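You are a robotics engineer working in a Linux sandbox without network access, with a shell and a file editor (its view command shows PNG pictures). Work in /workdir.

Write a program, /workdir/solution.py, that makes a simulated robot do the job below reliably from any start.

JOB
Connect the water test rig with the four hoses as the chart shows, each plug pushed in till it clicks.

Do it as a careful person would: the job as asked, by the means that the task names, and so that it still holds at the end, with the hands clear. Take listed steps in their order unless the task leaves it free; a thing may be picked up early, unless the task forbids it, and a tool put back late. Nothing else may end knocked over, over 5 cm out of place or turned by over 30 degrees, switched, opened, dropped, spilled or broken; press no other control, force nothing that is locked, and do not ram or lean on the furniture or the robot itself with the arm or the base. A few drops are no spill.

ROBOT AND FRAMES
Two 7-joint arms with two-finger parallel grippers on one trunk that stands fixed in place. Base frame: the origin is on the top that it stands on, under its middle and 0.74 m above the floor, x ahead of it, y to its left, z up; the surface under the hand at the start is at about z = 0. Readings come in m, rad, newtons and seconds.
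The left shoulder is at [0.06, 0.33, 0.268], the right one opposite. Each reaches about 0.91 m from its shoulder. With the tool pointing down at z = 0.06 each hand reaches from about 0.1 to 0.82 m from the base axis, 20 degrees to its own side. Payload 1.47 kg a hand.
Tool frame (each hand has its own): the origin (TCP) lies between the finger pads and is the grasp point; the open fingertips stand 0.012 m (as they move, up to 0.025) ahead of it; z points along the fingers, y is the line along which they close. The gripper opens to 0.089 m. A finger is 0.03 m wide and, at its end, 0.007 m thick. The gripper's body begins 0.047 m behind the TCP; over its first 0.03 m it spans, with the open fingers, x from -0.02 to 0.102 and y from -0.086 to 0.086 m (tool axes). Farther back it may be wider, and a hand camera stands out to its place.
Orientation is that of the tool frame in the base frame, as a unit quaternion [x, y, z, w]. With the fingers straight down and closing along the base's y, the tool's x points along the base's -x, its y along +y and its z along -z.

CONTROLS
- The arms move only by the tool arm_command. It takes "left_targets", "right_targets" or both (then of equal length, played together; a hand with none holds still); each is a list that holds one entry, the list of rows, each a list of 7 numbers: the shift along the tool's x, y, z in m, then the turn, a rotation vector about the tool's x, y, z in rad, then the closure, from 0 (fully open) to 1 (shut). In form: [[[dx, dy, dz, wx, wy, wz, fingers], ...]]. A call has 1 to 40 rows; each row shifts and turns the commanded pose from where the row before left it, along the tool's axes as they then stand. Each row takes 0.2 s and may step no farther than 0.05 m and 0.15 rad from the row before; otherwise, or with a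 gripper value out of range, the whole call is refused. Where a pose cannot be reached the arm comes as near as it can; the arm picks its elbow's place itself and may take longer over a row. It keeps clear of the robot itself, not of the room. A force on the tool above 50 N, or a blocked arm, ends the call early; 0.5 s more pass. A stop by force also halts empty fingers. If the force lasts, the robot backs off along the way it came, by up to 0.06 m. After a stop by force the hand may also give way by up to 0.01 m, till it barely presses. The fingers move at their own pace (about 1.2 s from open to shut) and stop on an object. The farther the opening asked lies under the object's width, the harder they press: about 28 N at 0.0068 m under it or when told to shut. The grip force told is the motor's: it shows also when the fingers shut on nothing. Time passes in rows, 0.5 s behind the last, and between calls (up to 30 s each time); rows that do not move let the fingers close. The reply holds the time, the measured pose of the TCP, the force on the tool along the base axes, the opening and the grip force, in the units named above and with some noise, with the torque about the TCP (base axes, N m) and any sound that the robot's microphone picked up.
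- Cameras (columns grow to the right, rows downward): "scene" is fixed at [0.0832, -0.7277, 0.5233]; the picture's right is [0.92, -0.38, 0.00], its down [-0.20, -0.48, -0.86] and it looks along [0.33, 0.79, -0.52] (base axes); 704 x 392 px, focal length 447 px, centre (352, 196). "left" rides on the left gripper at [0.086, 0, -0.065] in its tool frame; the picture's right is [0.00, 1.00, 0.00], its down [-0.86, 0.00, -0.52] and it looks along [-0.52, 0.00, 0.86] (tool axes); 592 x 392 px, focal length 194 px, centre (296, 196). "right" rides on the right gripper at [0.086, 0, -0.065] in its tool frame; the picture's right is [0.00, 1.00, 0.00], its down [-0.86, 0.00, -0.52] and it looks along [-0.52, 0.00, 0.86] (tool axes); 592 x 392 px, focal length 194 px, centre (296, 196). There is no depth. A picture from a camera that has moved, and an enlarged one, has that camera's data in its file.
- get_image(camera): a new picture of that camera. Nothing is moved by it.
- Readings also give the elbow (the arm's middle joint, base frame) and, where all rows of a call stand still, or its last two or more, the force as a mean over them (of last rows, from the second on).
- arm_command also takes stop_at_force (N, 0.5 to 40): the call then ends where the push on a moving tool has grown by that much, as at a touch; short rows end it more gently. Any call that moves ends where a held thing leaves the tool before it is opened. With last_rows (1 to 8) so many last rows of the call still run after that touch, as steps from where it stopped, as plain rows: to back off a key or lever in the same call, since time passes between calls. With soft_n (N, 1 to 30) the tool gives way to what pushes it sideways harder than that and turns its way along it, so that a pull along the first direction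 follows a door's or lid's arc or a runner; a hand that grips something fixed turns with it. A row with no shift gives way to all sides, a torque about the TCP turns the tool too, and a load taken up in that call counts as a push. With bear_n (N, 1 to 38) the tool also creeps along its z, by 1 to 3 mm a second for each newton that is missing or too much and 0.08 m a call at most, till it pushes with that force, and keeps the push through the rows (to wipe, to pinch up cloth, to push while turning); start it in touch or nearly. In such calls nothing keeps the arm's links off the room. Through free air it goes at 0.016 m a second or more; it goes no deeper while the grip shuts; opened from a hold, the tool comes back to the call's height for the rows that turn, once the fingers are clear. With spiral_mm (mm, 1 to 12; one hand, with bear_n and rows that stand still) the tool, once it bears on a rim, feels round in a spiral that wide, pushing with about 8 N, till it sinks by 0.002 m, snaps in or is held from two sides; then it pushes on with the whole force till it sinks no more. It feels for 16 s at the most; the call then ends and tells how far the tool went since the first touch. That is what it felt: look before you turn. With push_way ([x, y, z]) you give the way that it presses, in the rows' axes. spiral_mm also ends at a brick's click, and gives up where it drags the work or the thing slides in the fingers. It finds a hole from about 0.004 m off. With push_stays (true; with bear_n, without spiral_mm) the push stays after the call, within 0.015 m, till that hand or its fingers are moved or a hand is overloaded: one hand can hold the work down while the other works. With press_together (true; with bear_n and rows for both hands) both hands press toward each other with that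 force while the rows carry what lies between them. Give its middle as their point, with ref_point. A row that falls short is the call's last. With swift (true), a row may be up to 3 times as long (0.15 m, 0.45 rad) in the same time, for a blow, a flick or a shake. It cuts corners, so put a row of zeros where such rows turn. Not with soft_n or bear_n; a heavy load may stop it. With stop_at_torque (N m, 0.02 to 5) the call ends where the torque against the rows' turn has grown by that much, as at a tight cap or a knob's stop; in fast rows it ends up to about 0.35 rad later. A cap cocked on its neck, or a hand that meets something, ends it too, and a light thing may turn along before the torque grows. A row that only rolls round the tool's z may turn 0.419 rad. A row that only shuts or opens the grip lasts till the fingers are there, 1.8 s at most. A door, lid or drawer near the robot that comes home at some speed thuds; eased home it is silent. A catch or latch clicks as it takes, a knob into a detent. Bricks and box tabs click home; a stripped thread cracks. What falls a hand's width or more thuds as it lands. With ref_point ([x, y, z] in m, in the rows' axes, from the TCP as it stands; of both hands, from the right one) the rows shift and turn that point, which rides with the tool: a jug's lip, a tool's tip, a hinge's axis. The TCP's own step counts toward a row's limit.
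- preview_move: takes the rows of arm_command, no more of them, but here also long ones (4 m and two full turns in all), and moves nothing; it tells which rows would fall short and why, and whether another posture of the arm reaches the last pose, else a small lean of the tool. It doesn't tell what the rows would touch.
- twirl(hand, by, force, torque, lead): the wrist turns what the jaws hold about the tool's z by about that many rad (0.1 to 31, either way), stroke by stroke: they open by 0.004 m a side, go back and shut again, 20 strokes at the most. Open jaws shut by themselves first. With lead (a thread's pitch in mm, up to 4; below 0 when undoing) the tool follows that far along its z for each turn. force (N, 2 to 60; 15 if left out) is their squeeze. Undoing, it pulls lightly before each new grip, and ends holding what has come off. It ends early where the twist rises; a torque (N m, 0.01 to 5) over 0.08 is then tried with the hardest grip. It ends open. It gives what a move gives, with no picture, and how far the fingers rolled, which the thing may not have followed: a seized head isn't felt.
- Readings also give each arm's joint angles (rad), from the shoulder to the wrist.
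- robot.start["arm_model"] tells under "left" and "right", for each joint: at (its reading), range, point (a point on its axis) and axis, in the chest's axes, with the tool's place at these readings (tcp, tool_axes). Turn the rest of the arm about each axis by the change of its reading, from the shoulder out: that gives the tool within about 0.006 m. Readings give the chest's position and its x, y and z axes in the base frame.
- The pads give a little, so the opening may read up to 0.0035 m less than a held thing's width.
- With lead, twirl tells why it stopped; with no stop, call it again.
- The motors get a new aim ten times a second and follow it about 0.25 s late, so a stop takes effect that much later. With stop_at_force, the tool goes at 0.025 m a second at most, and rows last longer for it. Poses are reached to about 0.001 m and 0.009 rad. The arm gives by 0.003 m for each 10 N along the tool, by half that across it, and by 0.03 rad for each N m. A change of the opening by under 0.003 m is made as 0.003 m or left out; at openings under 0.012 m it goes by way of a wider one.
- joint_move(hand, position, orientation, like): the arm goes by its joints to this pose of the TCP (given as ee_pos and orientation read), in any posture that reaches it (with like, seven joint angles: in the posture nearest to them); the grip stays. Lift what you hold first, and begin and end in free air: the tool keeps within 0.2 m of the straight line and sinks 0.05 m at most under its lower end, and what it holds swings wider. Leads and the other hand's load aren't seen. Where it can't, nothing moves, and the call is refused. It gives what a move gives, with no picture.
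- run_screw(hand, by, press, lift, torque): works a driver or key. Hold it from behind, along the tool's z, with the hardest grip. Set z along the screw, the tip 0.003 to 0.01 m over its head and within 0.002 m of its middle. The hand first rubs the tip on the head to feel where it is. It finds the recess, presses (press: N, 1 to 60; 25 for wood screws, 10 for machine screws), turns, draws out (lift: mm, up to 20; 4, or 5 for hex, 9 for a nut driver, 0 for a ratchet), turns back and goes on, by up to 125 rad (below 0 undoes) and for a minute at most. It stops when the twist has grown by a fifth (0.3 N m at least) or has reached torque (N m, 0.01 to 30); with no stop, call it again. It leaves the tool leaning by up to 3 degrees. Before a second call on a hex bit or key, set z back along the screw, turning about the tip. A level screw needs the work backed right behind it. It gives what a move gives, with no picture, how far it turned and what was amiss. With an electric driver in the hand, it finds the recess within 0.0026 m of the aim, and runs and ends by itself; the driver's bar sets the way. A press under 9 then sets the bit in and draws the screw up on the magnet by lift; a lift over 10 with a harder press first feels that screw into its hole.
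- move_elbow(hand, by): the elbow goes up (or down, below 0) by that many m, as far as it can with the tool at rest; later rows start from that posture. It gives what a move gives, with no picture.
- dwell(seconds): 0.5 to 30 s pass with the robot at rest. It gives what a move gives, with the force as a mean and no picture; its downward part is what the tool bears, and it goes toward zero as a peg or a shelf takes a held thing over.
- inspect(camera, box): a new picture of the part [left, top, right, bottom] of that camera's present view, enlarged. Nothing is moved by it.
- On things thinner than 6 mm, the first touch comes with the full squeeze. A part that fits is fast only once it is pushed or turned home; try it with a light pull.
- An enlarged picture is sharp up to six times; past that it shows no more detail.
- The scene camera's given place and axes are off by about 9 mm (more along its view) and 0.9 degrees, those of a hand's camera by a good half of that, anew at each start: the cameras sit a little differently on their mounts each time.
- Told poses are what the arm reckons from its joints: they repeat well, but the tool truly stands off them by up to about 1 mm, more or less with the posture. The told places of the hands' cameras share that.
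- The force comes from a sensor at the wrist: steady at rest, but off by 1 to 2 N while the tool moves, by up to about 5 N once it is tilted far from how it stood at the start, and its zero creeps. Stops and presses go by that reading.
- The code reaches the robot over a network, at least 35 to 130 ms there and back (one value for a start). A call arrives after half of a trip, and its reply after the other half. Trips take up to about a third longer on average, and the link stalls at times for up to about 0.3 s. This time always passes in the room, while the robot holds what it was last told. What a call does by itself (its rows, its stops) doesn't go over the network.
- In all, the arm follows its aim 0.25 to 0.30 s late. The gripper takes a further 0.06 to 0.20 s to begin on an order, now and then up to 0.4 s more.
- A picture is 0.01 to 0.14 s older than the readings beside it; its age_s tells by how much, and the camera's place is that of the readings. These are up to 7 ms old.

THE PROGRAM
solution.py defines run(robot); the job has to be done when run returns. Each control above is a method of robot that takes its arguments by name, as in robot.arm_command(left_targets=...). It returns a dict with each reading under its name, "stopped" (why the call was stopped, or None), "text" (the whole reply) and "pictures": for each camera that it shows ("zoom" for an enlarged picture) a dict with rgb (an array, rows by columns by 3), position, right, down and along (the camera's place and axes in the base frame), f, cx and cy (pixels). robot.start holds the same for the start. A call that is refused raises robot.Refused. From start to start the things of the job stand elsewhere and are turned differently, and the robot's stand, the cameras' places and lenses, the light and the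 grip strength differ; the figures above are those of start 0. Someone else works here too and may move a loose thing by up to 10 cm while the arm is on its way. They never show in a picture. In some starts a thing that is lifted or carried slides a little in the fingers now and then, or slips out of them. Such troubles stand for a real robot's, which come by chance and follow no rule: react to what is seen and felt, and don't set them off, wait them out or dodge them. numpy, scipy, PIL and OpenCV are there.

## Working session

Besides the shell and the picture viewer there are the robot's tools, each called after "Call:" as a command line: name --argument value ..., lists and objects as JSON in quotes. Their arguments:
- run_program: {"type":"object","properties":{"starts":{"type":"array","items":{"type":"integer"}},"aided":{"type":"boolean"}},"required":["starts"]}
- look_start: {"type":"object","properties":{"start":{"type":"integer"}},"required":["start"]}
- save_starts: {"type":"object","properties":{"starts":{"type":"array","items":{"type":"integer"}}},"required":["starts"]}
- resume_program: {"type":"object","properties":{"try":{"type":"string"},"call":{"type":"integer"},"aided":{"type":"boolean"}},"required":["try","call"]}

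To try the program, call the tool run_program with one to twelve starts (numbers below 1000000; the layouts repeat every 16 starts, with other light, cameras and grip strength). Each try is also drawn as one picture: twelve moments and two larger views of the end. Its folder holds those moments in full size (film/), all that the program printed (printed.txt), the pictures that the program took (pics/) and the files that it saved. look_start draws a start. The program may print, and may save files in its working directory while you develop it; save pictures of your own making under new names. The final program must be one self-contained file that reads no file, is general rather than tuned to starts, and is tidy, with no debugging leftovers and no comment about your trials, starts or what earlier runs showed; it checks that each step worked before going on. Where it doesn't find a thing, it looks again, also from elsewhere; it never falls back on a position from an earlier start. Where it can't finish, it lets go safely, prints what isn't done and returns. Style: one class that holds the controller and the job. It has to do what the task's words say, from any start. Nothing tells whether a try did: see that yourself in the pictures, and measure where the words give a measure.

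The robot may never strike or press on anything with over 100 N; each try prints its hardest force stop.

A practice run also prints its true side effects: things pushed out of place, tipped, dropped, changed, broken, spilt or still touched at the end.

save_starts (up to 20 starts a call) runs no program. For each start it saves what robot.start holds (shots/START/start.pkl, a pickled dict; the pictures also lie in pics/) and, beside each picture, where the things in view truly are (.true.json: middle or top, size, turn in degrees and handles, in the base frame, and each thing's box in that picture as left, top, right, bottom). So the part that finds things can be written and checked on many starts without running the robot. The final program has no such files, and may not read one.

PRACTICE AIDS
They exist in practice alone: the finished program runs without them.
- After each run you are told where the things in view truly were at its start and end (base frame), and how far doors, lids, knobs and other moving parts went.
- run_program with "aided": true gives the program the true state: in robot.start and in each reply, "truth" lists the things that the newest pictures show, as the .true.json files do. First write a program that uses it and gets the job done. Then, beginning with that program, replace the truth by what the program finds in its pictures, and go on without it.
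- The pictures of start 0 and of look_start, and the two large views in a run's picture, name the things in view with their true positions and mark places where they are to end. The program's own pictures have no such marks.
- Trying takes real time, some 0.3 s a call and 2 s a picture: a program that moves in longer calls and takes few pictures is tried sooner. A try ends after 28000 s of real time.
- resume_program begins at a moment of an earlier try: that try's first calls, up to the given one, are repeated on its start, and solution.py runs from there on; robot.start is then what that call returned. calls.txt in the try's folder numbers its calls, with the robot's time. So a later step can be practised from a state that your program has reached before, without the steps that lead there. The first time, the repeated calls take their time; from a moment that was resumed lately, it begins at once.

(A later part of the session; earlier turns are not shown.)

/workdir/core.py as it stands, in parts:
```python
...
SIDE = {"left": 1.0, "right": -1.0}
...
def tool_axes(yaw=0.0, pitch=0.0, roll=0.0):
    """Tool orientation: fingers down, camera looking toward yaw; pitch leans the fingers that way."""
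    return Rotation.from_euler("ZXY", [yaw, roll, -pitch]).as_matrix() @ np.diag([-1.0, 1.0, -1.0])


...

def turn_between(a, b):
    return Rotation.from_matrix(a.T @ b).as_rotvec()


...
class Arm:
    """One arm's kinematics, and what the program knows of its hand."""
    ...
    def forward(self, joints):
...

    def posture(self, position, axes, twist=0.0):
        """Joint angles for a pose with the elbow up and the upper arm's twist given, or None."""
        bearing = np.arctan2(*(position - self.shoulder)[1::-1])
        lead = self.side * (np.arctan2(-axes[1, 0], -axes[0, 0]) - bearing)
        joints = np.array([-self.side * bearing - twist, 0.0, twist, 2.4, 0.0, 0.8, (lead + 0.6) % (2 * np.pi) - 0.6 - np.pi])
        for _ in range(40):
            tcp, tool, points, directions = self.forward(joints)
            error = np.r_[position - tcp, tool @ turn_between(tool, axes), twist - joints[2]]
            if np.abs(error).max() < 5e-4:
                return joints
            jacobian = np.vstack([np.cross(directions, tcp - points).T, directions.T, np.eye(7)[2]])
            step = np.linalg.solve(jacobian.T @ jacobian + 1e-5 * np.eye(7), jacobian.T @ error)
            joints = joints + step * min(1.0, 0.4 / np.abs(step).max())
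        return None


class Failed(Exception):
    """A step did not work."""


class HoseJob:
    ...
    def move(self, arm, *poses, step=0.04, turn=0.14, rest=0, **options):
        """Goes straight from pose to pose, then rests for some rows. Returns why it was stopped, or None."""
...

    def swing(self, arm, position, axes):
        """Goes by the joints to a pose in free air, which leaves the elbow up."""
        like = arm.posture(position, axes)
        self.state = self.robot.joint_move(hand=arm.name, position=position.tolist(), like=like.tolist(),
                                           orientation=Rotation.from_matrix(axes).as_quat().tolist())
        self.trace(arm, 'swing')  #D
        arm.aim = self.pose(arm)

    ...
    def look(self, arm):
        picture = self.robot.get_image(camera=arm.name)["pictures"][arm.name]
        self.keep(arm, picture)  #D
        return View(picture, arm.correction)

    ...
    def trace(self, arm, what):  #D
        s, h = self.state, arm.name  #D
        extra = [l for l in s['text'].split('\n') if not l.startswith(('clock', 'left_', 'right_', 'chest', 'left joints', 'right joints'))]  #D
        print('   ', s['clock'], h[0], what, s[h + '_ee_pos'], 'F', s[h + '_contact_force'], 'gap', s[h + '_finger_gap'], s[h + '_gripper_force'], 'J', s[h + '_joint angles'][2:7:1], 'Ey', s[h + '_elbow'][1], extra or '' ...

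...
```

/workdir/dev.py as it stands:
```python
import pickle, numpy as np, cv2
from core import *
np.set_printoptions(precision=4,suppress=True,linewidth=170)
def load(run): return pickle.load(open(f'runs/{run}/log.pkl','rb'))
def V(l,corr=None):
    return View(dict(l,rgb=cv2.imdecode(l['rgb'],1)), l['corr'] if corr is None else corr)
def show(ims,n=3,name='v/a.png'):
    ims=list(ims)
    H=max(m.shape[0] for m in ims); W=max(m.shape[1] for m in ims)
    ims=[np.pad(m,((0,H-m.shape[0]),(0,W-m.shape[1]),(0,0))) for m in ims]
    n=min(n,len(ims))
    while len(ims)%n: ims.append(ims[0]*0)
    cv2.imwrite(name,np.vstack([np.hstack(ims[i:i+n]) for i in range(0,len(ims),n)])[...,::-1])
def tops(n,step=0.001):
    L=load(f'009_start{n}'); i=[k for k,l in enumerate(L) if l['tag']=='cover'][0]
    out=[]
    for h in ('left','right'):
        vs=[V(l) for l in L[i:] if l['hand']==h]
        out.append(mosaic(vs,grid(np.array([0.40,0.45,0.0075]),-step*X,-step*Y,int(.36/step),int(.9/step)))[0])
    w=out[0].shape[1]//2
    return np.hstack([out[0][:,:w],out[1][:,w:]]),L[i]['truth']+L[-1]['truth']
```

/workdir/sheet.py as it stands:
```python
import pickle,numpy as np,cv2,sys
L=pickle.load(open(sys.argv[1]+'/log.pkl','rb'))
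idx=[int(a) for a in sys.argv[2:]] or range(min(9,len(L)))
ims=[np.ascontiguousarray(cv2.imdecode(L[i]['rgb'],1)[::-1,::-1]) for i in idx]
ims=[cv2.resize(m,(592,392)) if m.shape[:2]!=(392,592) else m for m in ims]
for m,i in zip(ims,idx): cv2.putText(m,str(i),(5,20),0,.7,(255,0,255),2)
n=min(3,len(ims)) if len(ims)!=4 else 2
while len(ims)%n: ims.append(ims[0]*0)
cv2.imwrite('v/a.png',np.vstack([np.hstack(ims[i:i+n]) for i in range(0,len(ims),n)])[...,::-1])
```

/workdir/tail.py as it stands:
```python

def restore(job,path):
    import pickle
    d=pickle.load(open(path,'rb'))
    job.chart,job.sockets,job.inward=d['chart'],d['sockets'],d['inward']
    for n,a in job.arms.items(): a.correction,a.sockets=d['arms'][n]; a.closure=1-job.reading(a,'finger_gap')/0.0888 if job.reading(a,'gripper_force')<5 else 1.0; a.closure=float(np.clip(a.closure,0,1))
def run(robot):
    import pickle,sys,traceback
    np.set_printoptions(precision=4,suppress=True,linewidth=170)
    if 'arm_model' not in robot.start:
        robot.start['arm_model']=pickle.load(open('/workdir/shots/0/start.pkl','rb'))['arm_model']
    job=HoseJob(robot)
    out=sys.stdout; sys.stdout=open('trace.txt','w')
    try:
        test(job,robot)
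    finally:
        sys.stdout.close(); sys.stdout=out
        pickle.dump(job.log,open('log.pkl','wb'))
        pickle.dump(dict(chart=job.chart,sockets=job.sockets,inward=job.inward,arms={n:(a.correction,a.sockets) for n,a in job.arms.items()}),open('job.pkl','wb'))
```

View /workdir/v/a.png

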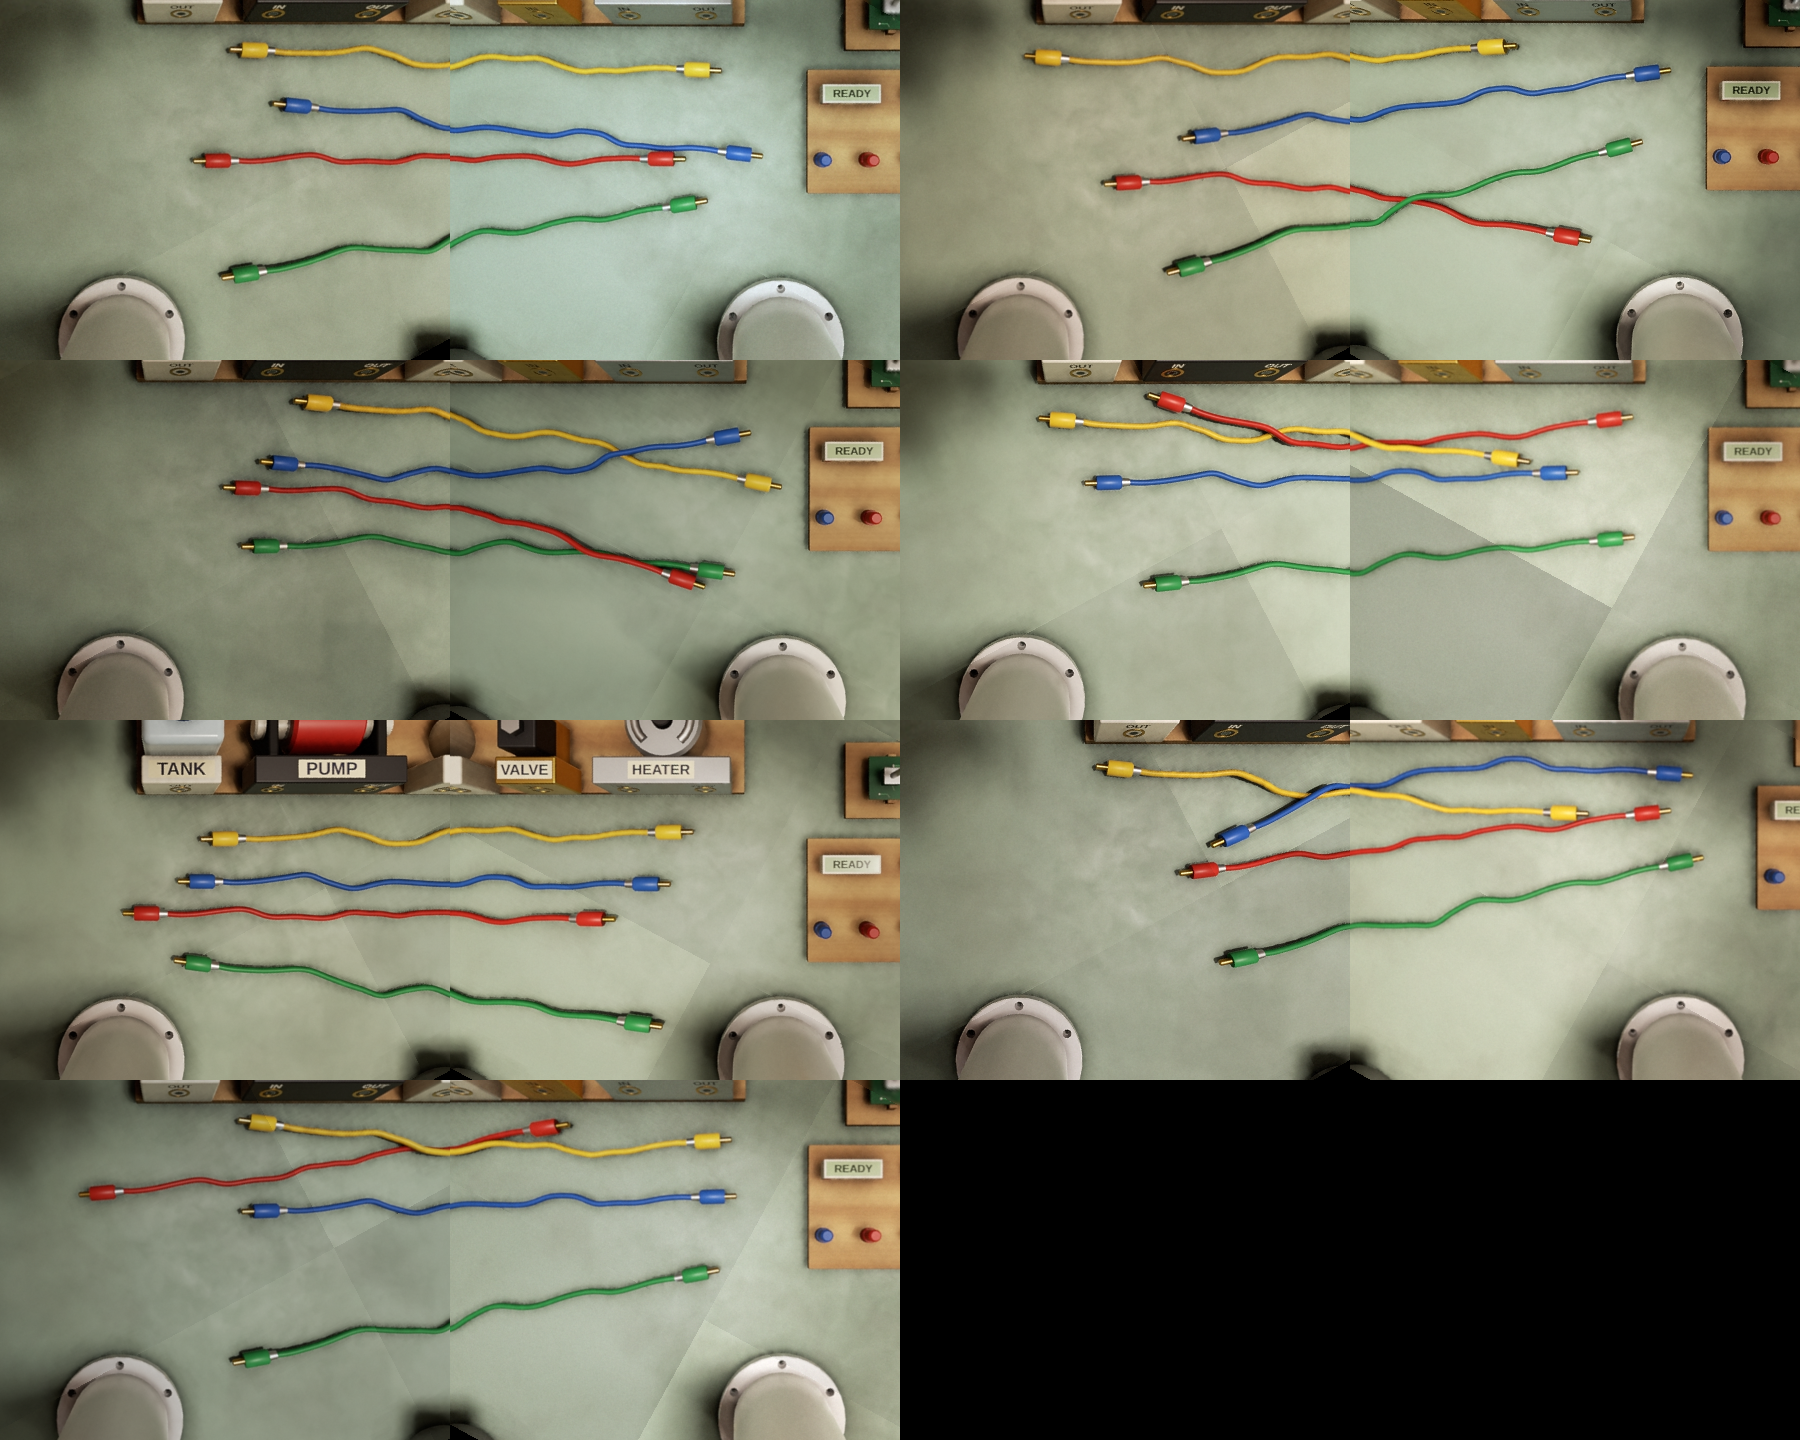

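```bash
cd /workdir && python3 - <<'E'
import pickle
L=pickle.load(open('runs/008_start0/log.pkl','rb'))
for i,l in enumerate(L): print(i,l['hand'],l['f'],l['pose'][0],l['gap'])
E
python3 sheet.py runs/008_start0 0 1 2 3 4 5 6 7 8
```

```text
0 left 194.2 [0.3232 0.19   0.09  ] 0.0297
1 left 776.8 [0.3232 0.19   0.09  ] 0.0297
2 left 194.2 [0.3224 0.1911 0.0262] 0.0151
3 left 776.8 [0.3224 0.1911 0.0262] 0.0151
4 left 194.2 [0.3198 0.1012 0.0566] 0.0151
5 left 776.8 [0.3198 0.1012 0.0566] 0.0151
6 left 194.2 [0.3417 0.1009 0.0575] 0.0151
7 left 776.8 [0.3417 0.1009 0.0575] 0.0151
8 left 194.2 [0.3597 0.1017 0.0567] 0.0149
9 left 776.8 [0.3597 0.1017 0.0567] 0.0149
10 right 194.2 [ 0.3001 -0.3096  0.26  ] 0.0888
```

View /workdir/v/a.png

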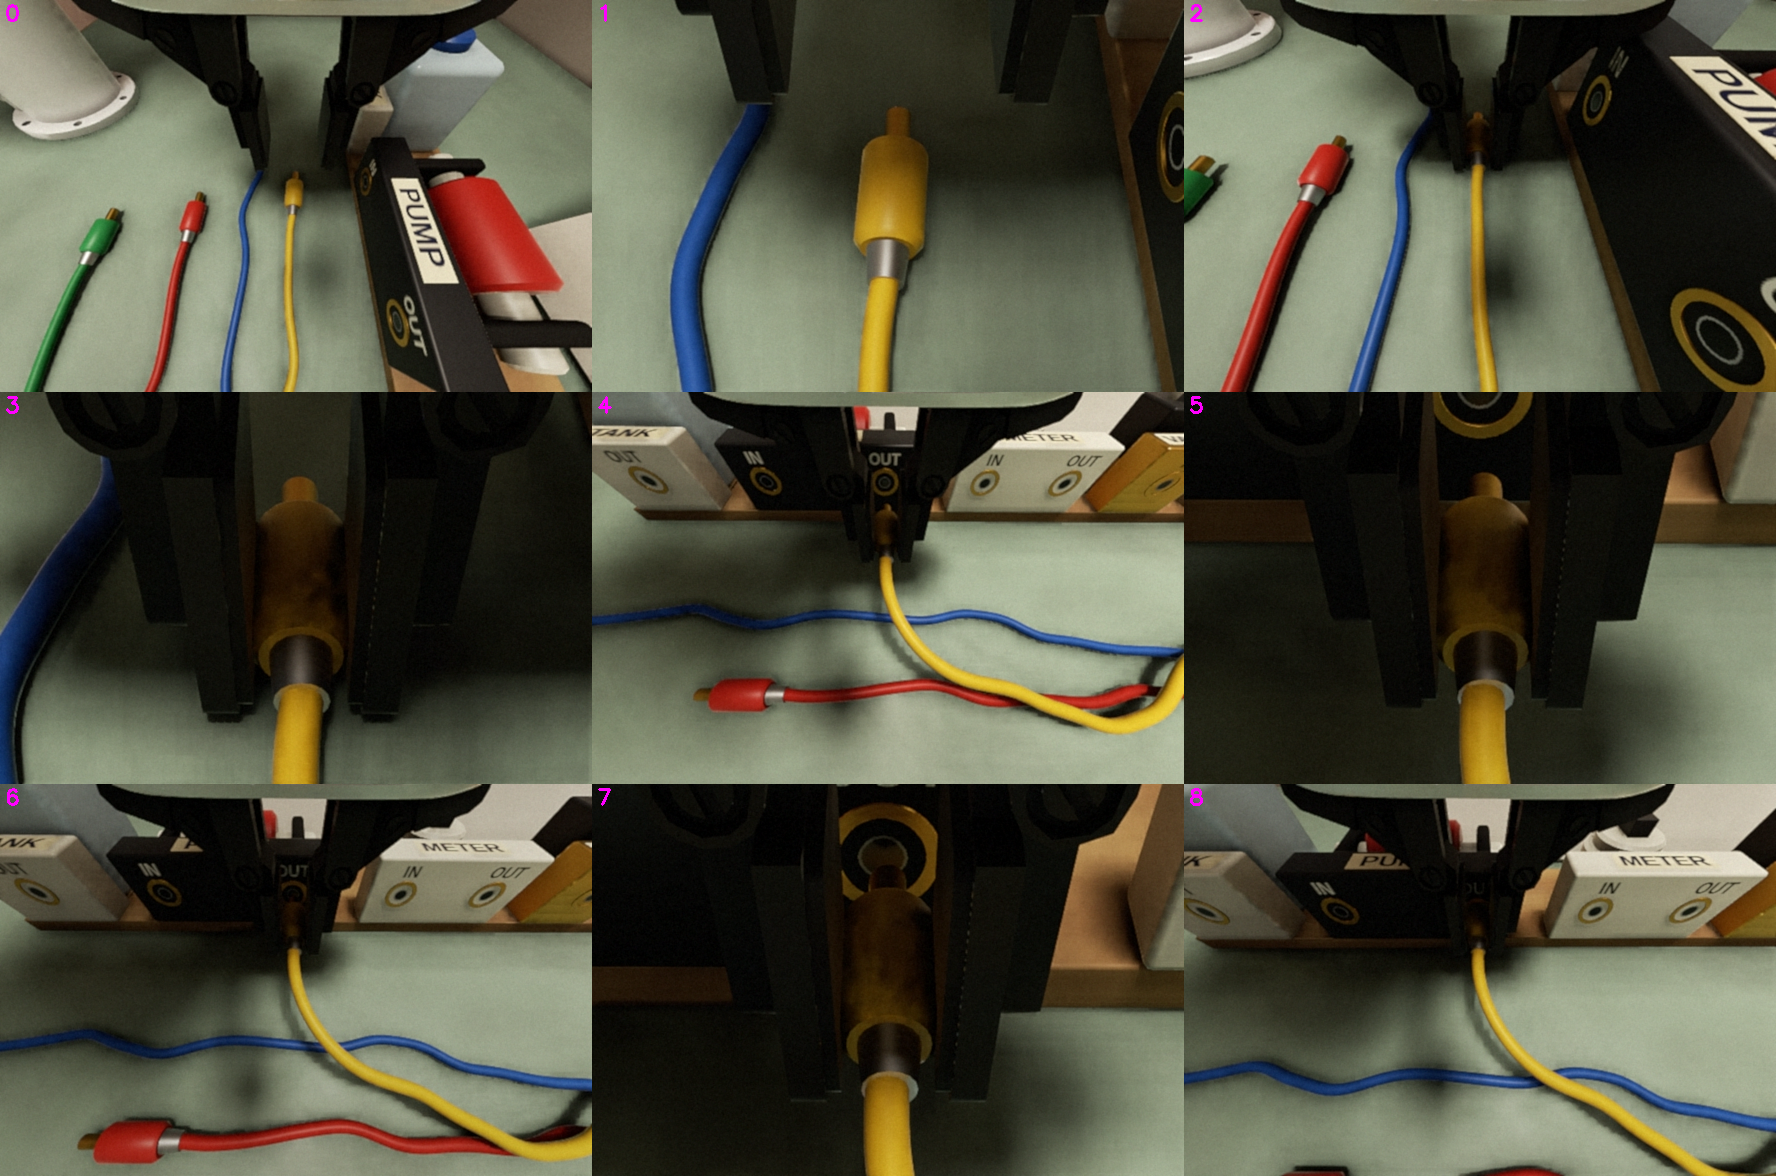

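```bash
cd /workdir && python3 - <<'E'
from dev import *
S=pickle.load(open('shots/0/start.pkl','rb'))
A=Arm('left',S)
print(A.limits.T); print(Arm('right',S).limits.T)
q=A.posture(np.array([.36,.33,.026]),tool_axes(1.0)); print(q); print(A.forward(q)[2]-A.shoulder*[1,1,0]); 
def ik(A,p,ax,q,j,val):
    for _ in range(80):
        tcp,tool,P,D=A.forward(q)
        e=np.r_[p-tcp,tool@turn_between(tool,ax),val-q[j]]
        if np.abs(e).max()<5e-4: return (q+np.pi)%(2*np.pi)-np.pi+np.eye(7)[3]*2*np.pi*(((q[3]+np.pi)%(2*np.pi)-np.pi)<-2)
        J=np.vstack([np.cross(D,tcp-P).T,D.T,np.eye(7)[j]])
        s=np.linalg.solve(J.T@J+1e-5*np.eye(7),J.T@e); q=q+s*min(1,.4/np.abs(s).max())
rng=np.random.default_rng(0)
for p,yaw in (((.158,.255,.026),1.5),((.358,.187,.057),0),((.358,-.109,.057),0)):
    print(p,yaw)
    for j5 in (-3.0,-2.7,-2.3,-1.6,1.6,2.3,2.7,3.0):
        seen=[]
        for t in range(25):
            q=rng.uniform(-1.5,1.5,7); q[3]=2.6; q[4]=j5; q[6]=rng.uniform(-3,3)
            q=ik(A,np.array(p),tool_axes(yaw),q,4,j5)
            if q is None or abs(q[2])>1.6 or q[3]<0: continue
            el=A.forward(q)[2][3]
            if el[2]<0.35: continue
            if all(np.abs(q-s).max()>.05 for s in seen):
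                seen.append(q); print('  ',np.round(q,2),np.round(el,3),'ok' if np.all((q>A.limits[:,0])&(q<A.limits[:,1])) else 'LIM')
E
```

```text
[[-3.0543 -2.0246 -3.0543 -0.0524 -3.0543 -1.6581 -3.0543]
 [ 3.0543  2.0595  3.0543  3.1591  3.0543  3.1067  3.0543]]
[[-3.0543 -2.0246 -3.0543 -0.0524 -3.0543 -1.6581 -3.0543]
 [ 3.0543  2.0595  3.0543  3.1591  3.0543  3.1067  3.0543]]
[-0.0006 -0.0822 -0.      2.8553 -0.0002  0.3685 -2.1419]
[[ 0.      0.      0.268 ]
 [ 0.      0.      0.268 ]
 [-0.024  -0.      0.5601]
 [ 0.0283  0.      0.5644]
 [ 0.224   0.0001  0.2728]
 [ 0.224   0.0001  0.2728]
 [ 0.3     0.0001  0.1758]]
(0.158, 0.255, 0.026) 1.5
   [ 0.27 -0.17  0.3   2.94 -3.   -0.37  1.94] [0.056 0.315 0.565] ok
   [-0.3  -0.25  0.72  2.97 -2.7  -0.4   1.49] [0.037 0.286 0.562] ok
   [-0.72 -0.47  0.97  3.05 -2.3  -0.53  0.93] [0.008 0.227 0.542] ok
   [ 2.03 -0.48 -0.97  3.05  2.3  -0.53 -2.9 ] [0.146 0.408 0.542] ok
   [ 1.61 -0.25 -0.72  2.97  2.7  -0.4   2.82] [0.096 0.364 0.562] ok
   [ 1.04 -0.17 -0.3   2.94  3.   -0.37  2.37] [0.073 0.338 0.565] ok
(0.358, 0.187, 0.057) 0
   [ 0.68  0.32 -0.28  2.19 -3.   -0.65  0.3 ] [0.178 0.254 0.531] ok
   [ 1.08  0.4  -0.78  2.22 -2.7  -0.69 -0.01] [0.162 0.218 0.524] ok
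   [ 1.4   0.62 -1.24  2.28 -2.3  -0.83 -0.41] [0.14  0.156 0.496] ok
   [-0.51  0.62  1.24  2.28  2.3  -0.83  1.3 ] [0.246 0.377 0.496] ok
   [-0.18  0.39  0.78  2.22  2.7  -0.69  0.91] [0.211 0.321 0.524] ok
   [ 0.22  0.32  0.28  2.19  3.   -0.65  0.6 ] [0.193 0.286 0.531] ok
(0.358, -0.109, 0.057) 0
   [ 1.05  0.95 -0.15  1.12 -3.   -1.08  0.89] [0.201 0.102 0.397] ok
   [ 1.2   0.98 -0.48  1.14 -2.7  -1.12  0.71] [0.181 0.088 0.392] ok
   [ 1.38  1.1  -0.91  1.19 -2.3  -1.22  0.49] [0.153 0.067 0.372] ok
   [ 0.57  1.1   0.91  1.19  2.3  -1.22  1.46] [0.27  0.146 0.372] ok
   [ 0.75  0.98  0.48  1.14  2.7  -1.12  1.24] [0.241 0.128 0.392] ok
   [ 0.9   0.95  0.15  1.12  3.   -1.08  1.06] [0.22  0.114 0.397] ok
```

```bash
cd /workdir && python3 - <<'E'
from dev import *
ims=[]
for n in (0,8):
    S=pickle.load(open(f'shots/{n}/start.pkl','rb'))
    ims.append(S['pictures']['scene']['rgb'])
L=load('009_start10'); ims+= [V(L[0]).rgb[::-1,::-1],V(L[2]).rgb[::-1,::-1]]
show(ims,2)
for n in range(16):
    S=pickle.load(open(f'shots/{n}/start.pkl','rb'))
    print(S['left_ee_pos'],S['right_ee_pos'],end=' | ')
E
```

```text
[0.4062, 0.222, 0.3099] [0.3733, -0.1181, 0.3867] | [0.3556, 0.1636, 0.3326] [0.3732, -0.1166, 0.3482] | [0.3438, 0.1875, 0.3811] [0.4448, -0.2061, 0.3682] | [0.3801, 0.096, 0.2919] [0.3813, -0.2624, 0.3599] | [0.465, 0.264, 0.2877] [0.4153, -0.2055, 0.2833] | [0.4327, 0.163, 0.2971] [0.3741, -0.1163, 0.3079] | [0.3657, 0.1404, 0.3512] [0.4185, -0.1994, 0.3191] | [0.4228, 0.1887, 0.2869] [0.3539, -0.1686, 0.3587] | [0.4006, 0.5165, 0.3102] [0.4625, -0.0123, 0.342] | [0.3481, 0.1791, 0.3366] [0.3739, -0.1165, 0.3587] | [0.4279, 0.1751, 0.2888] [0.3684, -0.1334, 0.3194] | [0.3718, 0.1229, 0.3096] [0.3181, -0.2289, 0.3864] | [0.4404, 0.1426, 0.2816] [0.3458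, -0.1852, 0.3655] | [0.3648, 0.1428, 0.3857] [0.4161, -0.2035, 0.3032] | [0.3826, 0.0829, 0.287] [0.3543, -0.1669, 0.3508] | [0.385, 0.0696, 0.2979] [0.3538, -0.1677, 0.3843] | 
```

View /workdir/v/a.png

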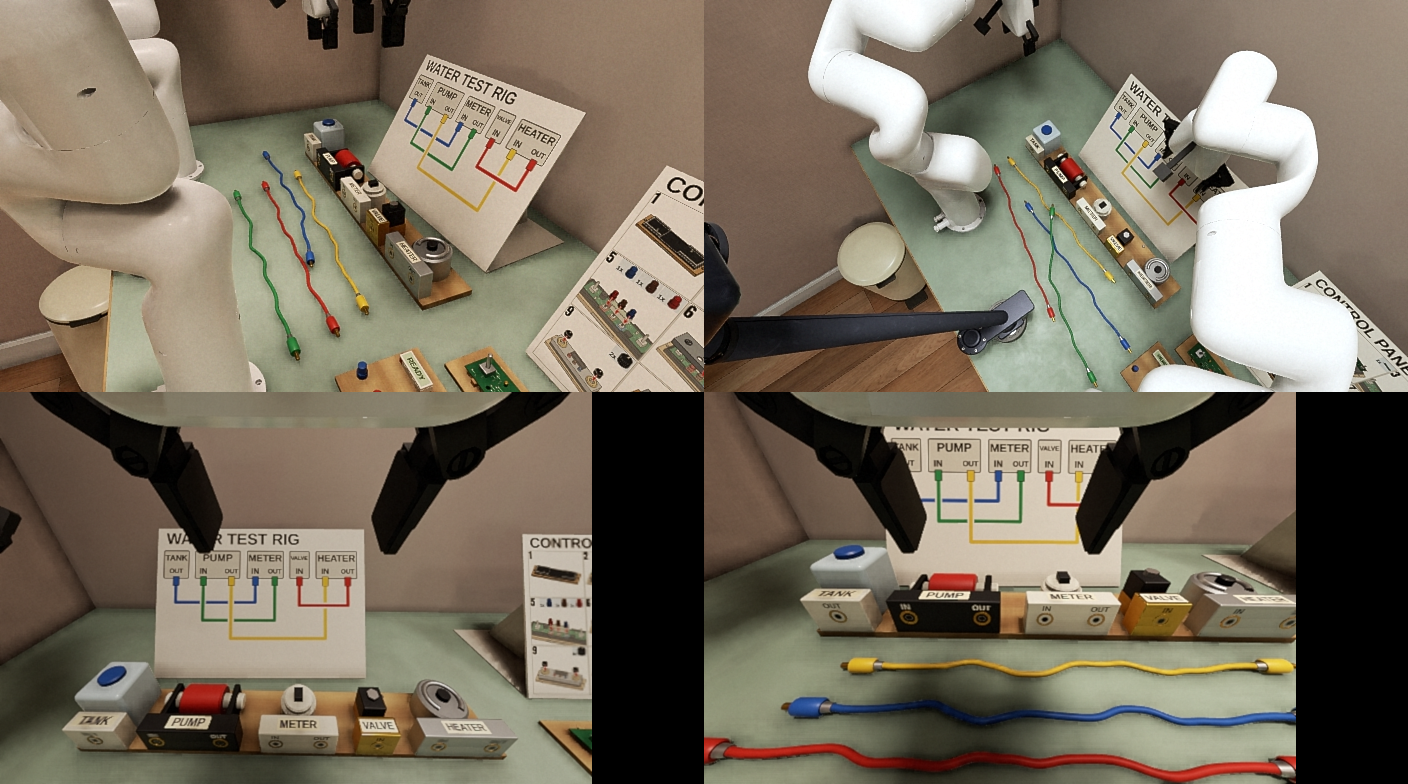

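```bash
cd /workdir && python3 - <<'E'
import re
s=open('core.py').read()
a=s.index('    def posture('); b=s.index('class Failed')
s=s[:a]+'''    def miss(self, joints, position, axes):
        """What is left of the way to a pose, how the joints move the tool, and the elbow's place."""
        tcp, tool, points, directions = self.forward(joints)
        jacobian = np.vstack([np.cross(directions, tcp - points).T, directions.T])
        return np.r_[position - tcp, tool @ turn_between(tool, axes)], jacobian, points[3]

    def posture(self, position, axes, wrist):
        """Joint angles for a pose with the elbow up and the forearm's roll (wrist) given, or None."""
        bearing = np.arctan2(*(position - self.shoulder)[1::-1])
        lead = self.side * (yaw_of(-axes[:, 0]) - bearing)
        flipped = abs(wrist) > np.pi / 2
        joints = np.array([-self.side * bearing, 0.0, 0.0, 2.4, np.pi * np.sign(wrist) * flipped,
                           -0.8 if flipped else 0.8, lead if flipped else lead - np.pi])
        for _ in range(40):
            error, jacobian, _ = self.miss(joints, position, axes)
            error, jacobian = np.r_[error, wrist - joints[4]], np.vstack([jacobian, np.eye(7)[4]])
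            if np.abs(error).max() < 5e-4:
                return np.r_[joints[:6], wrap(joints[6])]
            step = np.linalg.solve(jacobian.T @ jacobian + 1e-5 * np.eye(7), jacobian.T @ error)
            joints = joints + step * min(1.0, 0.4 / np.abs(step).max())
        return None


'''+s[b:]
s=s.replace('''def turn_between''','''def wrap(angle):
    return (angle + np.pi) % (2 * np.pi) - np.pi


def yaw_of(direction):
    return np.arctan2(direction[1], direction[0])


def turn_between''',1)
s=s.replace("def swing(self, arm, position, axes):","def swing(self, arm, position, axes, wrist=0.0):").replace("like = arm.posture(position, axes)","like = arm.posture(position, axes, wrist)")
s=s.replace("s[h + '_joint angles'][2:7:1], 'Ey', s[h + '_elbow'][1]","np.round(s[h + '_joint angles'], 2), 'Ey', s[h + '_elbow'][1]")
open('core.py','w').write(s)
E
cat > t1.py <<'E'
def test(job,robot):
    restore(job,'/workdir/runs/009_start10/job.pkl')
    L,R=job.arms['left'],job.arms['right']
    P=lambda *a: np.array(a)
    for A,w in ((R,-2.7),(L,2.7)):
        s=A.side
        p,T=P(0.22,s*0.10,0.13),tool_axes(s*0.6)
        job.swing(A,p,T)
        for ww in (w,-w,w):
            try: job.swing(A,p,T,ww)
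            except robot.Refused as e: print('REF',e)
        for pose in ((P(0.158,s*0.255,0.09),tool_axes(s*1.5)),(P(0.158,s*0.255,0.05),tool_axes(s*1.5)),(P(0.098,s*0.19,0.05),tool_axes(s*1.7)),(P(0.26,s*0.33,0.09),tool_axes(0)),(P(0.26,-s*0.1,0.09),tool_axes(0)),(P(0.15,-s*0.1,0.06),tool_axes(-s*2)),(P(0.26,s*0.1,0.09),tool_axes(0))):
            job.move(A,pose); print('   want',pose[0])
        job.move(A,(P(0.276,s*0.2,0.38),tool_axes(0,-0.54)),rest=1); job.look(A)
        try: job.swing(A,P(0.3,s*0.36,0.38),tool_axes(0,-0.54),-2.7)
        except robot.Refused as e: print('REF',e)
E
cat core.py t1.py tail.py > solution.py
```

```text
(no output)
```

Call:
resume_program --try "009_start10" --call 112

```text
start 10: the program crashed; ended at 99 s after 13 calls; force stops 4, the hardest at 92 N; side effects: none; picture: runs/011_start10/film.png
truly, at the start (base frame, m): blue hose middle [0.239, 0.027, 0.004]; blue hose plug middle [0.24, 0.251, 0.008], turned -178.0 degrees; blue hose plug middle [0.237, -0.198, 0.008], turned 4.0 degrees; green hose middle [0.128, 0.033, 0.004]; green hose plug middle [0.158, 0.255, 0.008], turned 174.0 degrees; green hose plug middle [0.098, -0.19, 0.008], turned 171.0 degrees; yellow hose middle [0.286, 0.004, 0.004]; yellow hose plug middle [0.283, 0.228, 0.008], turned -177.0 degrees; yellow hose plug middle [0.289, -0.221, 0.008], turned 5.0 degrees; red hose middle [0.205, 0.082, 0.004]; red hose plug middle [0.208, 0.306, 0.008], turned -30.0 degrees; red hose plug middle [0.203, -0.143, 0.008], turned 4.0 degrees; hose chart middle [0.547, 0.075, 0.133], turned -89.0 degrees; display module middle [0.257, -0.397, 0.015], turned -90.0 degrees; blue button middle [0.193, -0.37, 0.019], turned -90.0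 degrees; panel key rack middle [0.221, -0.415, 0.004], turned -90.0 degrees
truly, at the end (base frame, m): blue hose middle [0.239, 0.027, 0.004]; blue hose plug middle [0.24, 0.251, 0.008], turned -178.0 degrees; blue hose plug middle [0.237, -0.198, 0.008], turned 4.0 degrees; green hose middle [0.128, 0.033, 0.004]; green hose plug middle [0.158, 0.255, 0.008], turned 174.0 degrees; green hose plug middle [0.098, -0.19, 0.008], turned 171.0 degrees; yellow hose middle [0.286, 0.004, 0.004]; yellow hose plug middle [0.283, 0.228, 0.008], turned -177.0 degrees; yellow hose plug middle [0.289, -0.221, 0.008], turned 5.0 degrees; red hose middle [0.205, 0.082, 0.004]; red hose plug middle [0.208, 0.306, 0.008], turned -30.0 degrees; red hose plug middle [0.203, -0.143, 0.008], turned 4.0 degrees; hose chart middle [0.547, 0.075, 0.133], turned -89.0 degrees; display module middle [0.257, -0.397, 0.015], turned -90.0 degrees; blue button middle [0.193, -0.37, 0.019], turned -90.0 degrees; panel key rack middle [0.221, -0.415, 0.004], turned -90.0 degrees
Traceback (most recent call last):
  File "solution.py", line 412, in run
    test(job,robot)
    ~~~~^^^^^^^^^^^
  File "solution.py", line 396, in test
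    try: job.swing(A,P(0.3,s*0.36,0.38),tool_axes(0,-0.54),-2.7)
         ~~~~~~~~~^^^^^^^^^^^^^^^^^^^^^^^^^^^^^^^^^^^^^^^^^^^^^^
  File "solution.py", line 286, in swing
    self.state = self.robot.joint_move(hand=arm.name, position=position.tolist(), like=like.tolist(),
                                                                                       ^^^^^^^^^^^
AttributeError: 'NoneType' object has no attribute 'tolist'
```

```bash
cd /workdir && cut -c1-520 runs/011_start10/trace.txt
```

```text
    69.3 r swing [0.22, -0.0998, 0.1296] F [0.0, 0.2, 0.2] gap 0.0888 0.1 J [ 0.96 -0.52  0.01  2.83  0.    0.84 -1.58] Ey -0.4131 
    73.1 r swing [0.2198, -0.0998, 0.1299] F [-0.5, 0.2, -0.1] gap 0.0888 0.0 J [ 2.4   0.37 -1.67  2.36 -2.65 -0.88  1.  ] Ey -0.2222 
    79.9 r swing [0.22, -0.1002, 0.1304] F [-0.2, 0.2, 0.6] gap 0.0888 0.1 J [-0.48  0.32  1.64  2.35  2.72 -0.86  2.06] Ey -0.324 
    86.8 r swing [0.22, -0.0998, 0.1295] F [-0.4, 0.1, 0.0] gap 0.0888 0.0 J [ 2.4   0.37 -1.68  2.37 -2.65 -0.87  0.99] Ey -0.223 
    88.8 r move 7 {} [0.1593, -0.2496, 0.0926] F [-0.1, 0.6, -0.3] gap 0.0888 0.0 J [ 2.67  0.71 -2.4   2.95 -2.52 -0.86  1.17] Ey -0.2251 ["right hand out of reach, approached as far as the arm can: row 7 (row 7: the arm would meet the robot's body; short by 0.006 m and 0.035 rad)"]
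   want [ 0.158 -0.255  0.09 ]
    89.7 r move 1 {} [0.1596, -0.2498, 0.0624] F [-0.2, -0.1, -0.1] gap 0.0888 0.1 J [ 2.61  0.6  -2.31  2.99 -2.46 -0.71  1.12] Ey -0.2279 ["right hand out of reach, approached as far as the arm can: row 1 (row 1: the arm would meet the robot's body; short by 0.01 m and 0.0 rad)"]
   want [ 0.158 -0.255  0.05 ]
    90.9 r move 3 {} [0.0966, -0.1869, 0.0631] F [-0.1, 0.4, 0.2] gap 0.0888 0.1 J [ 2.92  0.86 -2.05  2.99 -2.16 -0.94  1.63] Ey -0.2401 
   want [ 0.098 -0.19   0.05 ]
    92.5 r move 13 {} [0.1471, -0.2273, 0.0744] F [-0.4, 0.2, -0.1] gap 0.0888 0.0 J [ 2.8   0.62 -2.31  2.95 -2.48 -0.76  1.02] Ey -0.2471 ["right hand out of reach, approached as far as the arm can: row 5 (row 5: the arm would meet the robot's body; short by 0.017 m and 0.122 rad)"]
   want [ 0.26 -0.33  0.09]
    94.7 r move 11 {} [0.3593, -0.1385, 0.0758] F [-2.1, -2.4, 8.6] gap 0.0861 0.1 J [ 1.42  0.65 -1.16  2.11 -2.37 -0.95  0.97] Ey -0.1439 ['stops so far: 1, the hardest at 92 N', 'stopped in row 8 (right hand): the force on the tool passed its limit at 92 N (the readings are from after the stop); the commanded pose is now the measured one']
   want [0.26 0.1  0.09]
    96.2 r move 23 {} [0.3372, -0.1146, 0.0838] F [-1.4, -0.6, 6.6] gap 0.0901 1.6 J [ 1.66  0.72 -1.34  2.18 -2.26 -0.98  1.52] Ey -0.125 ['stops so far: 2, the hardest at 92 N', 'stopped in row 5 (right hand): the force on the tool passed its limit at 60 N (the readings are from after the stop); the commanded pose is now the measured one']
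   want [0.15 0.1  0.06]
    98.0 r move 13 {} [0.3413, -0.1323, 0.086] F [-0.7, 0.1, -0.6] gap 0.0888 0.1 J [ 1.6   0.57 -1.25  2.2  -2.43 -0.86  1.  ] Ey -0.1571 ['stops so far: 3, the hardest at 92 N', 'stopped in row 7 (right hand): the force on the tool passed its limit at 61 N (the readings are from after the stop); the commanded pose is now the measured one']
   want [ 0.26 -0.1   0.09]
    98.9 r move 10 {} [0.3418, -0.1322, 0.0922] F [-0.2, -0.1, 0.4] gap 0.0888 0.0 J [ 1.57  0.56 -1.23  2.17 -2.45 -0.89  0.96] Ey -0.1599 ['stops so far: 4, the hardest at 92 N', 'stopped in row 2 (right hand): the force on the tool passed its limit at 50 N (the readings are from after the stop); the commanded pose is now the measured one']
    pic 0 test 194.2
```

View /workdir/runs/011_start10/film.png

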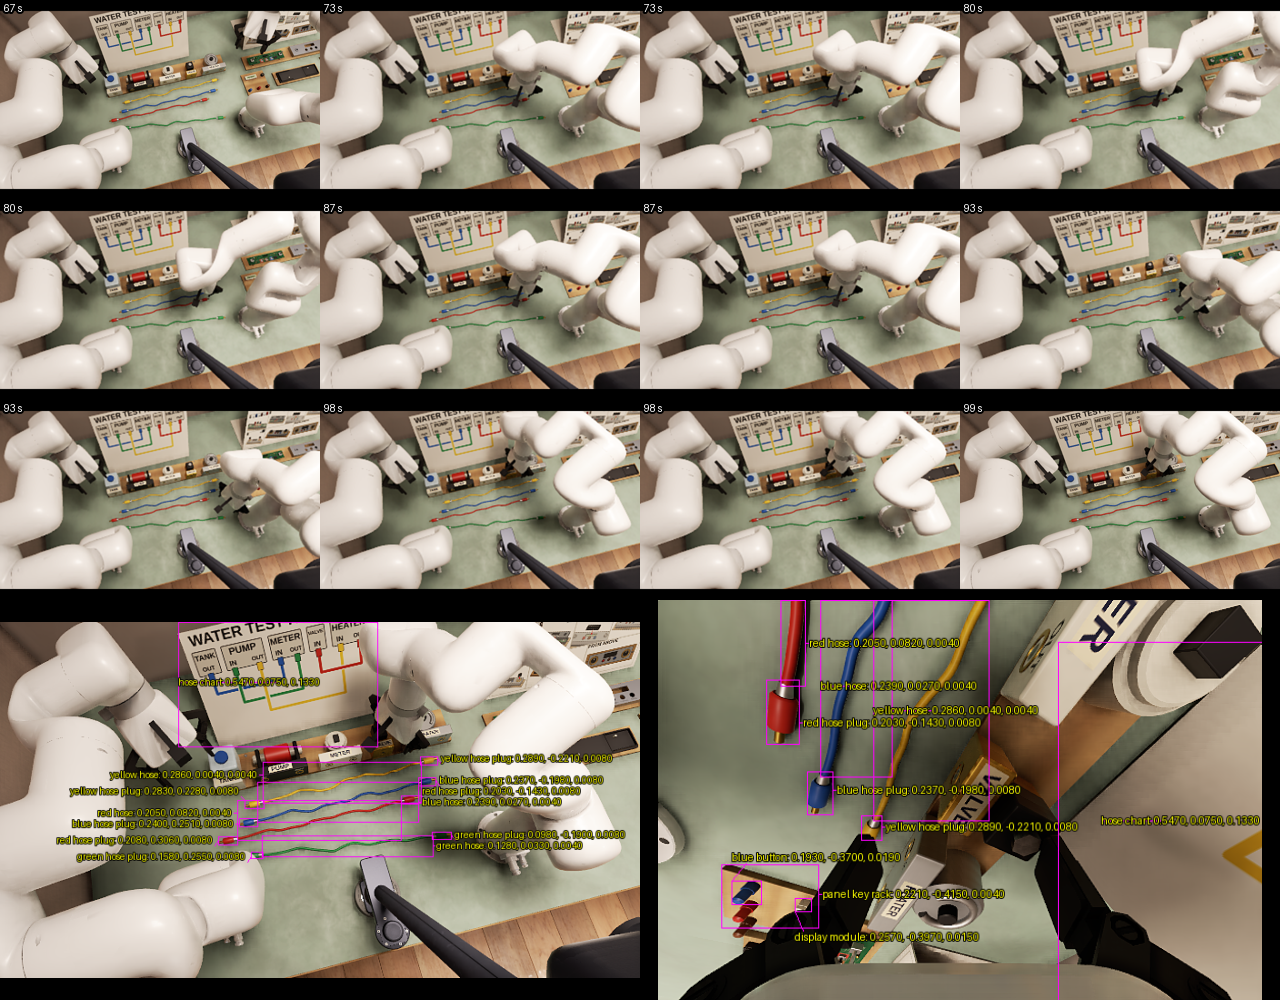

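```bash
cd /workdir && cat > k2.py <<'E'
from dev import *
import json,glob,time
S=pickle.load(open('shots/0/start.pkl','rb'))
arms={n:Arm(n,S) for n in SIDE}
def follow(A,q,poses):
    out=[]
    for (a,Ra),(b,Rb) in zip(poses,poses[1:]):
        rot=turn_between(Ra,Rb); n=int(max(np.linalg.norm(b-a)/0.01,np.linalg.norm(rot)/0.06))+1
        for t in np.arange(1,n+1)/n:
            e,J,el=A.miss(q,a+t*(b-a),Ra@Rotation.from_rotvec(t*rot).as_matrix())
            q=q+J.T@np.linalg.solve(J@J.T+1e-6*np.eye(6),e); out.append(np.r_[q,el])
    return np.array(out)
if __name__=='__main__':
  A=arms['right']
  q=np.array([2.4,0.37,-1.68,2.37,-2.65,-0.87,0.99])
  print(follow(A,q,[(np.array([.22,-.1,.13]),tool_axes(-.6)),(np.array([.159,-.25,.0926]),tool_axes(-1.47))])[-1])
  A=arms['left']
  for p,yaw,sock in (((.174,.150),1.57,(.34,.187)),((.217,.215),1.57,(.34,-.109)),((.127,.2),1.75,(.34,.187)),((.18,.245),1.75,(.34,.259)),((.158,.246),1.47,(.29,.187)),((.208,.38),1.57,(.29,-.009))):
    print(p,'r',np.hypot(p[0]-.06,p[1]-.33))
    T=tool_axes(yaw); P=lambda p,z: np.array([*p,z])
    poses=[(P(p,.085),T),(P(p,.026),T),(P(p,.085),T),(P(sock,.085),tool_axes()),(P(sock,.057)+.02*X,tool_axes())]
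    for w in (-2.9,-2.6,-2.2,-1.8,-1.4,-1,-.5,0,.5,1,1.4,1.8,2.2,2.6,2.9):
        q=A.posture(*poses[0],w)
        if q is None: continue
        o=follow(A,q,poses); m=np.minimum(o[:,:7]-A.limits[:,0],A.limits[:,1]-o[:,:7]).min(0)
        if m.min()>-.03: print('  ',w,'marg %.2f J%d'%(m.min(),m.argmin()+1),'Ey %.2f Ez %.2f Ex %.2f'%(o[:,8].max(),o[:,9].min(),o[:,7].min()),np.round(q,1),np.round(o[-1,:7],1))
E
python3 k2.py
```

```text
[ 2.6714  0.716  -2.4054  2.9561 -2.5206 -0.8613  1.1628 -0.0666 -0.2271  0.5169]
(0.174, 0.15) r 0.21306337085477645
   -2.2 marg 0.37 J4 Ey 0.21 Ez 0.49 Ex -0.07 [-0.6 -0.8  1.3  2.7 -2.2 -1.   1.4] [-1.9 -0.5  2.1  2.2 -2.5 -0.7 -0.2]
   -1 marg 0.11 J4 Ey 0.59 Ez 0.34 Ex 0.17 [ 1.8 -1.2 -1.   3.  -1.   1.2  0.1] [ 1.9 -1.3 -1.5  2.6 -1.4  1.4 -1.8]
   -0.5 marg 0.04 J4 Ey 0.51 Ez 0.50 Ex 0.05 [ 1.4 -0.8 -0.5  3.1 -0.5  0.9 -0.2] [ 1.8 -0.6 -1.5  2.7 -0.9  0.8 -2. ]
   0 marg 0.01 J4 Ey 0.47 Ez 0.52 Ex -0.03 [ 1.  -0.7  0.   3.1 -0.   0.8 -0.6] [ 1.2 -0.1 -0.8  2.7 -0.2  0.5 -2.5]
   0.5 marg 0.03 J4 Ey 0.41 Ez 0.50 Ex -0.10 [ 0.6 -0.8  0.5  3.1  0.5  0.9 -0.9] [ 0.5 -0.1 -0.   2.7 -0.   0.5 -2.7]
   1 marg 0.06 J7 Ey 0.33 Ez 0.41 Ex -0.20 [ 0.2 -1.2  1.   3.   1.   1.2 -1.3] [-0.5 -0.2  0.9  2.7  0.3  0.5 -2.9]
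(0.217, 0.215) r 0.1946124353683495
   -2.6 marg 0.25 J5 Ey 0.26 Ez 0.39 Ex 0.02 [-0.7 -0.4  1.   2.7 -2.6 -0.7  1.5] [-1.9 -1.   2.5  1.1 -2.5 -1.2  0.6]
   -2.2 marg 0.30 J4 Ey 0.15 Ez 0.36 Ex -0.01 [-1.  -0.8  1.2  2.8 -2.2 -1.   1. ] [-1.7 -1.2  2.1  1.2 -2.2 -1.3  0.4]
   -1 marg 0.01 J1 Ey 0.61 Ez 0.38 Ex 0.05 [ 1.4 -1.3 -1.   3.1 -1.   1.3 -0.2] [ 3.  -1.1 -1.8  1.9 -1.2  1.2 -1.5]
   -0.5 marg -0.03 J4 Ey 0.52 Ez 0.48 Ex -0.04 [ 1.  -0.9 -0.5  3.1 -0.5  0.9 -0.6] [ 1.5  0.5 -0.5  2.   0.4  0.8 -2.4]
   0.5 marg -0.03 J4 Ey 0.37 Ez 0.48 Ex -0.15 [ 0.3 -0.9  0.5  3.1  0.5  0.9 -1.3] [ 0.4  0.5  0.7  2.  -0.5  0.8 -1.9]
   1 marg 0.05 J4 Ey 0.25 Ez 0.38 Ex -0.20 [-0.1 -1.3  1.   3.1  1.   1.3 -1.6] [-1.2 -0.9  2.   1.9  0.9  1.  -2.8]
(0.127, 0.2) r 0.14624978632463023
   -2.2 marg 0.11 J4 Ey 0.23 Ez 0.45 Ex -0.13 [-0.4 -1.   1.   3.  -2.2 -1.1  1.5] [-1.9 -0.5  2.1  2.2 -2.5 -0.7 -0.2]
(0.18, 0.245) r 0.14705441169852743
   -2.2 marg 0.11 J4 Ey 0.23 Ez 0.45 Ex -0.04 [-0.9 -1.   1.   3.  -2.2 -1.1  1. ] [-2.  -0.5  2.   2.3 -2.5 -0.7 -0.5]
   2.9 marg 0.07 J5 Ey 0.40 Ez 0.52 Ex 0.06 [ 1.2 -0.4 -0.4  2.8  2.9 -0.6  2.7] [ 2.4 -0.5 -1.9  2.3  2.4 -0.7  1. ]
(0.158, 0.246) r 0.12907362240210044
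   -2.2 marg 0.04 J4 Ey 0.17 Ez 0.43 Ex -0.07 [-0.9 -1.1  1.   3.  -2.2 -1.2  0.7] [-1.5 -0.6  1.8  2.4 -2.3 -0.8 -0.4]
   2.6 marg 0.01 J7 Ey 0.46 Ez 0.47 Ex 0.11 [ 1.7 -0.6 -0.7  2.9  2.6 -0.8  3. ] [ 2.5 -0.8 -1.6  2.5  2.  -1.   1.7]
(0.208, 0.38) r 0.15621779668142807
   -2.9 marg 0.04 J5 Ey 0.33 Ez 0.48 Ex 0.03 [-0.9 -0.3  0.5  2.8 -2.9 -0.6  0.9] [-1.7 -0.7  2.4  1.8 -2.6 -0.9  0.5]
   -2.6 marg 0.29 J4 Ey 0.29 Ez 0.45 Ex 0.03 [-1.4 -0.5  0.8  2.8 -2.6 -0.7  0.5] [-1.5 -0.8  2.1  1.9 -2.3 -1.   0.2]
   -2.2 marg 0.15 J4 Ey 0.18 Ez 0.38 Ex -0.00 [-1.9 -0.9  1.1  2.9 -2.2 -1.1 -0.1] [-1.3 -1.2  1.7  1.9 -1.9 -1.3 -0.1]
```

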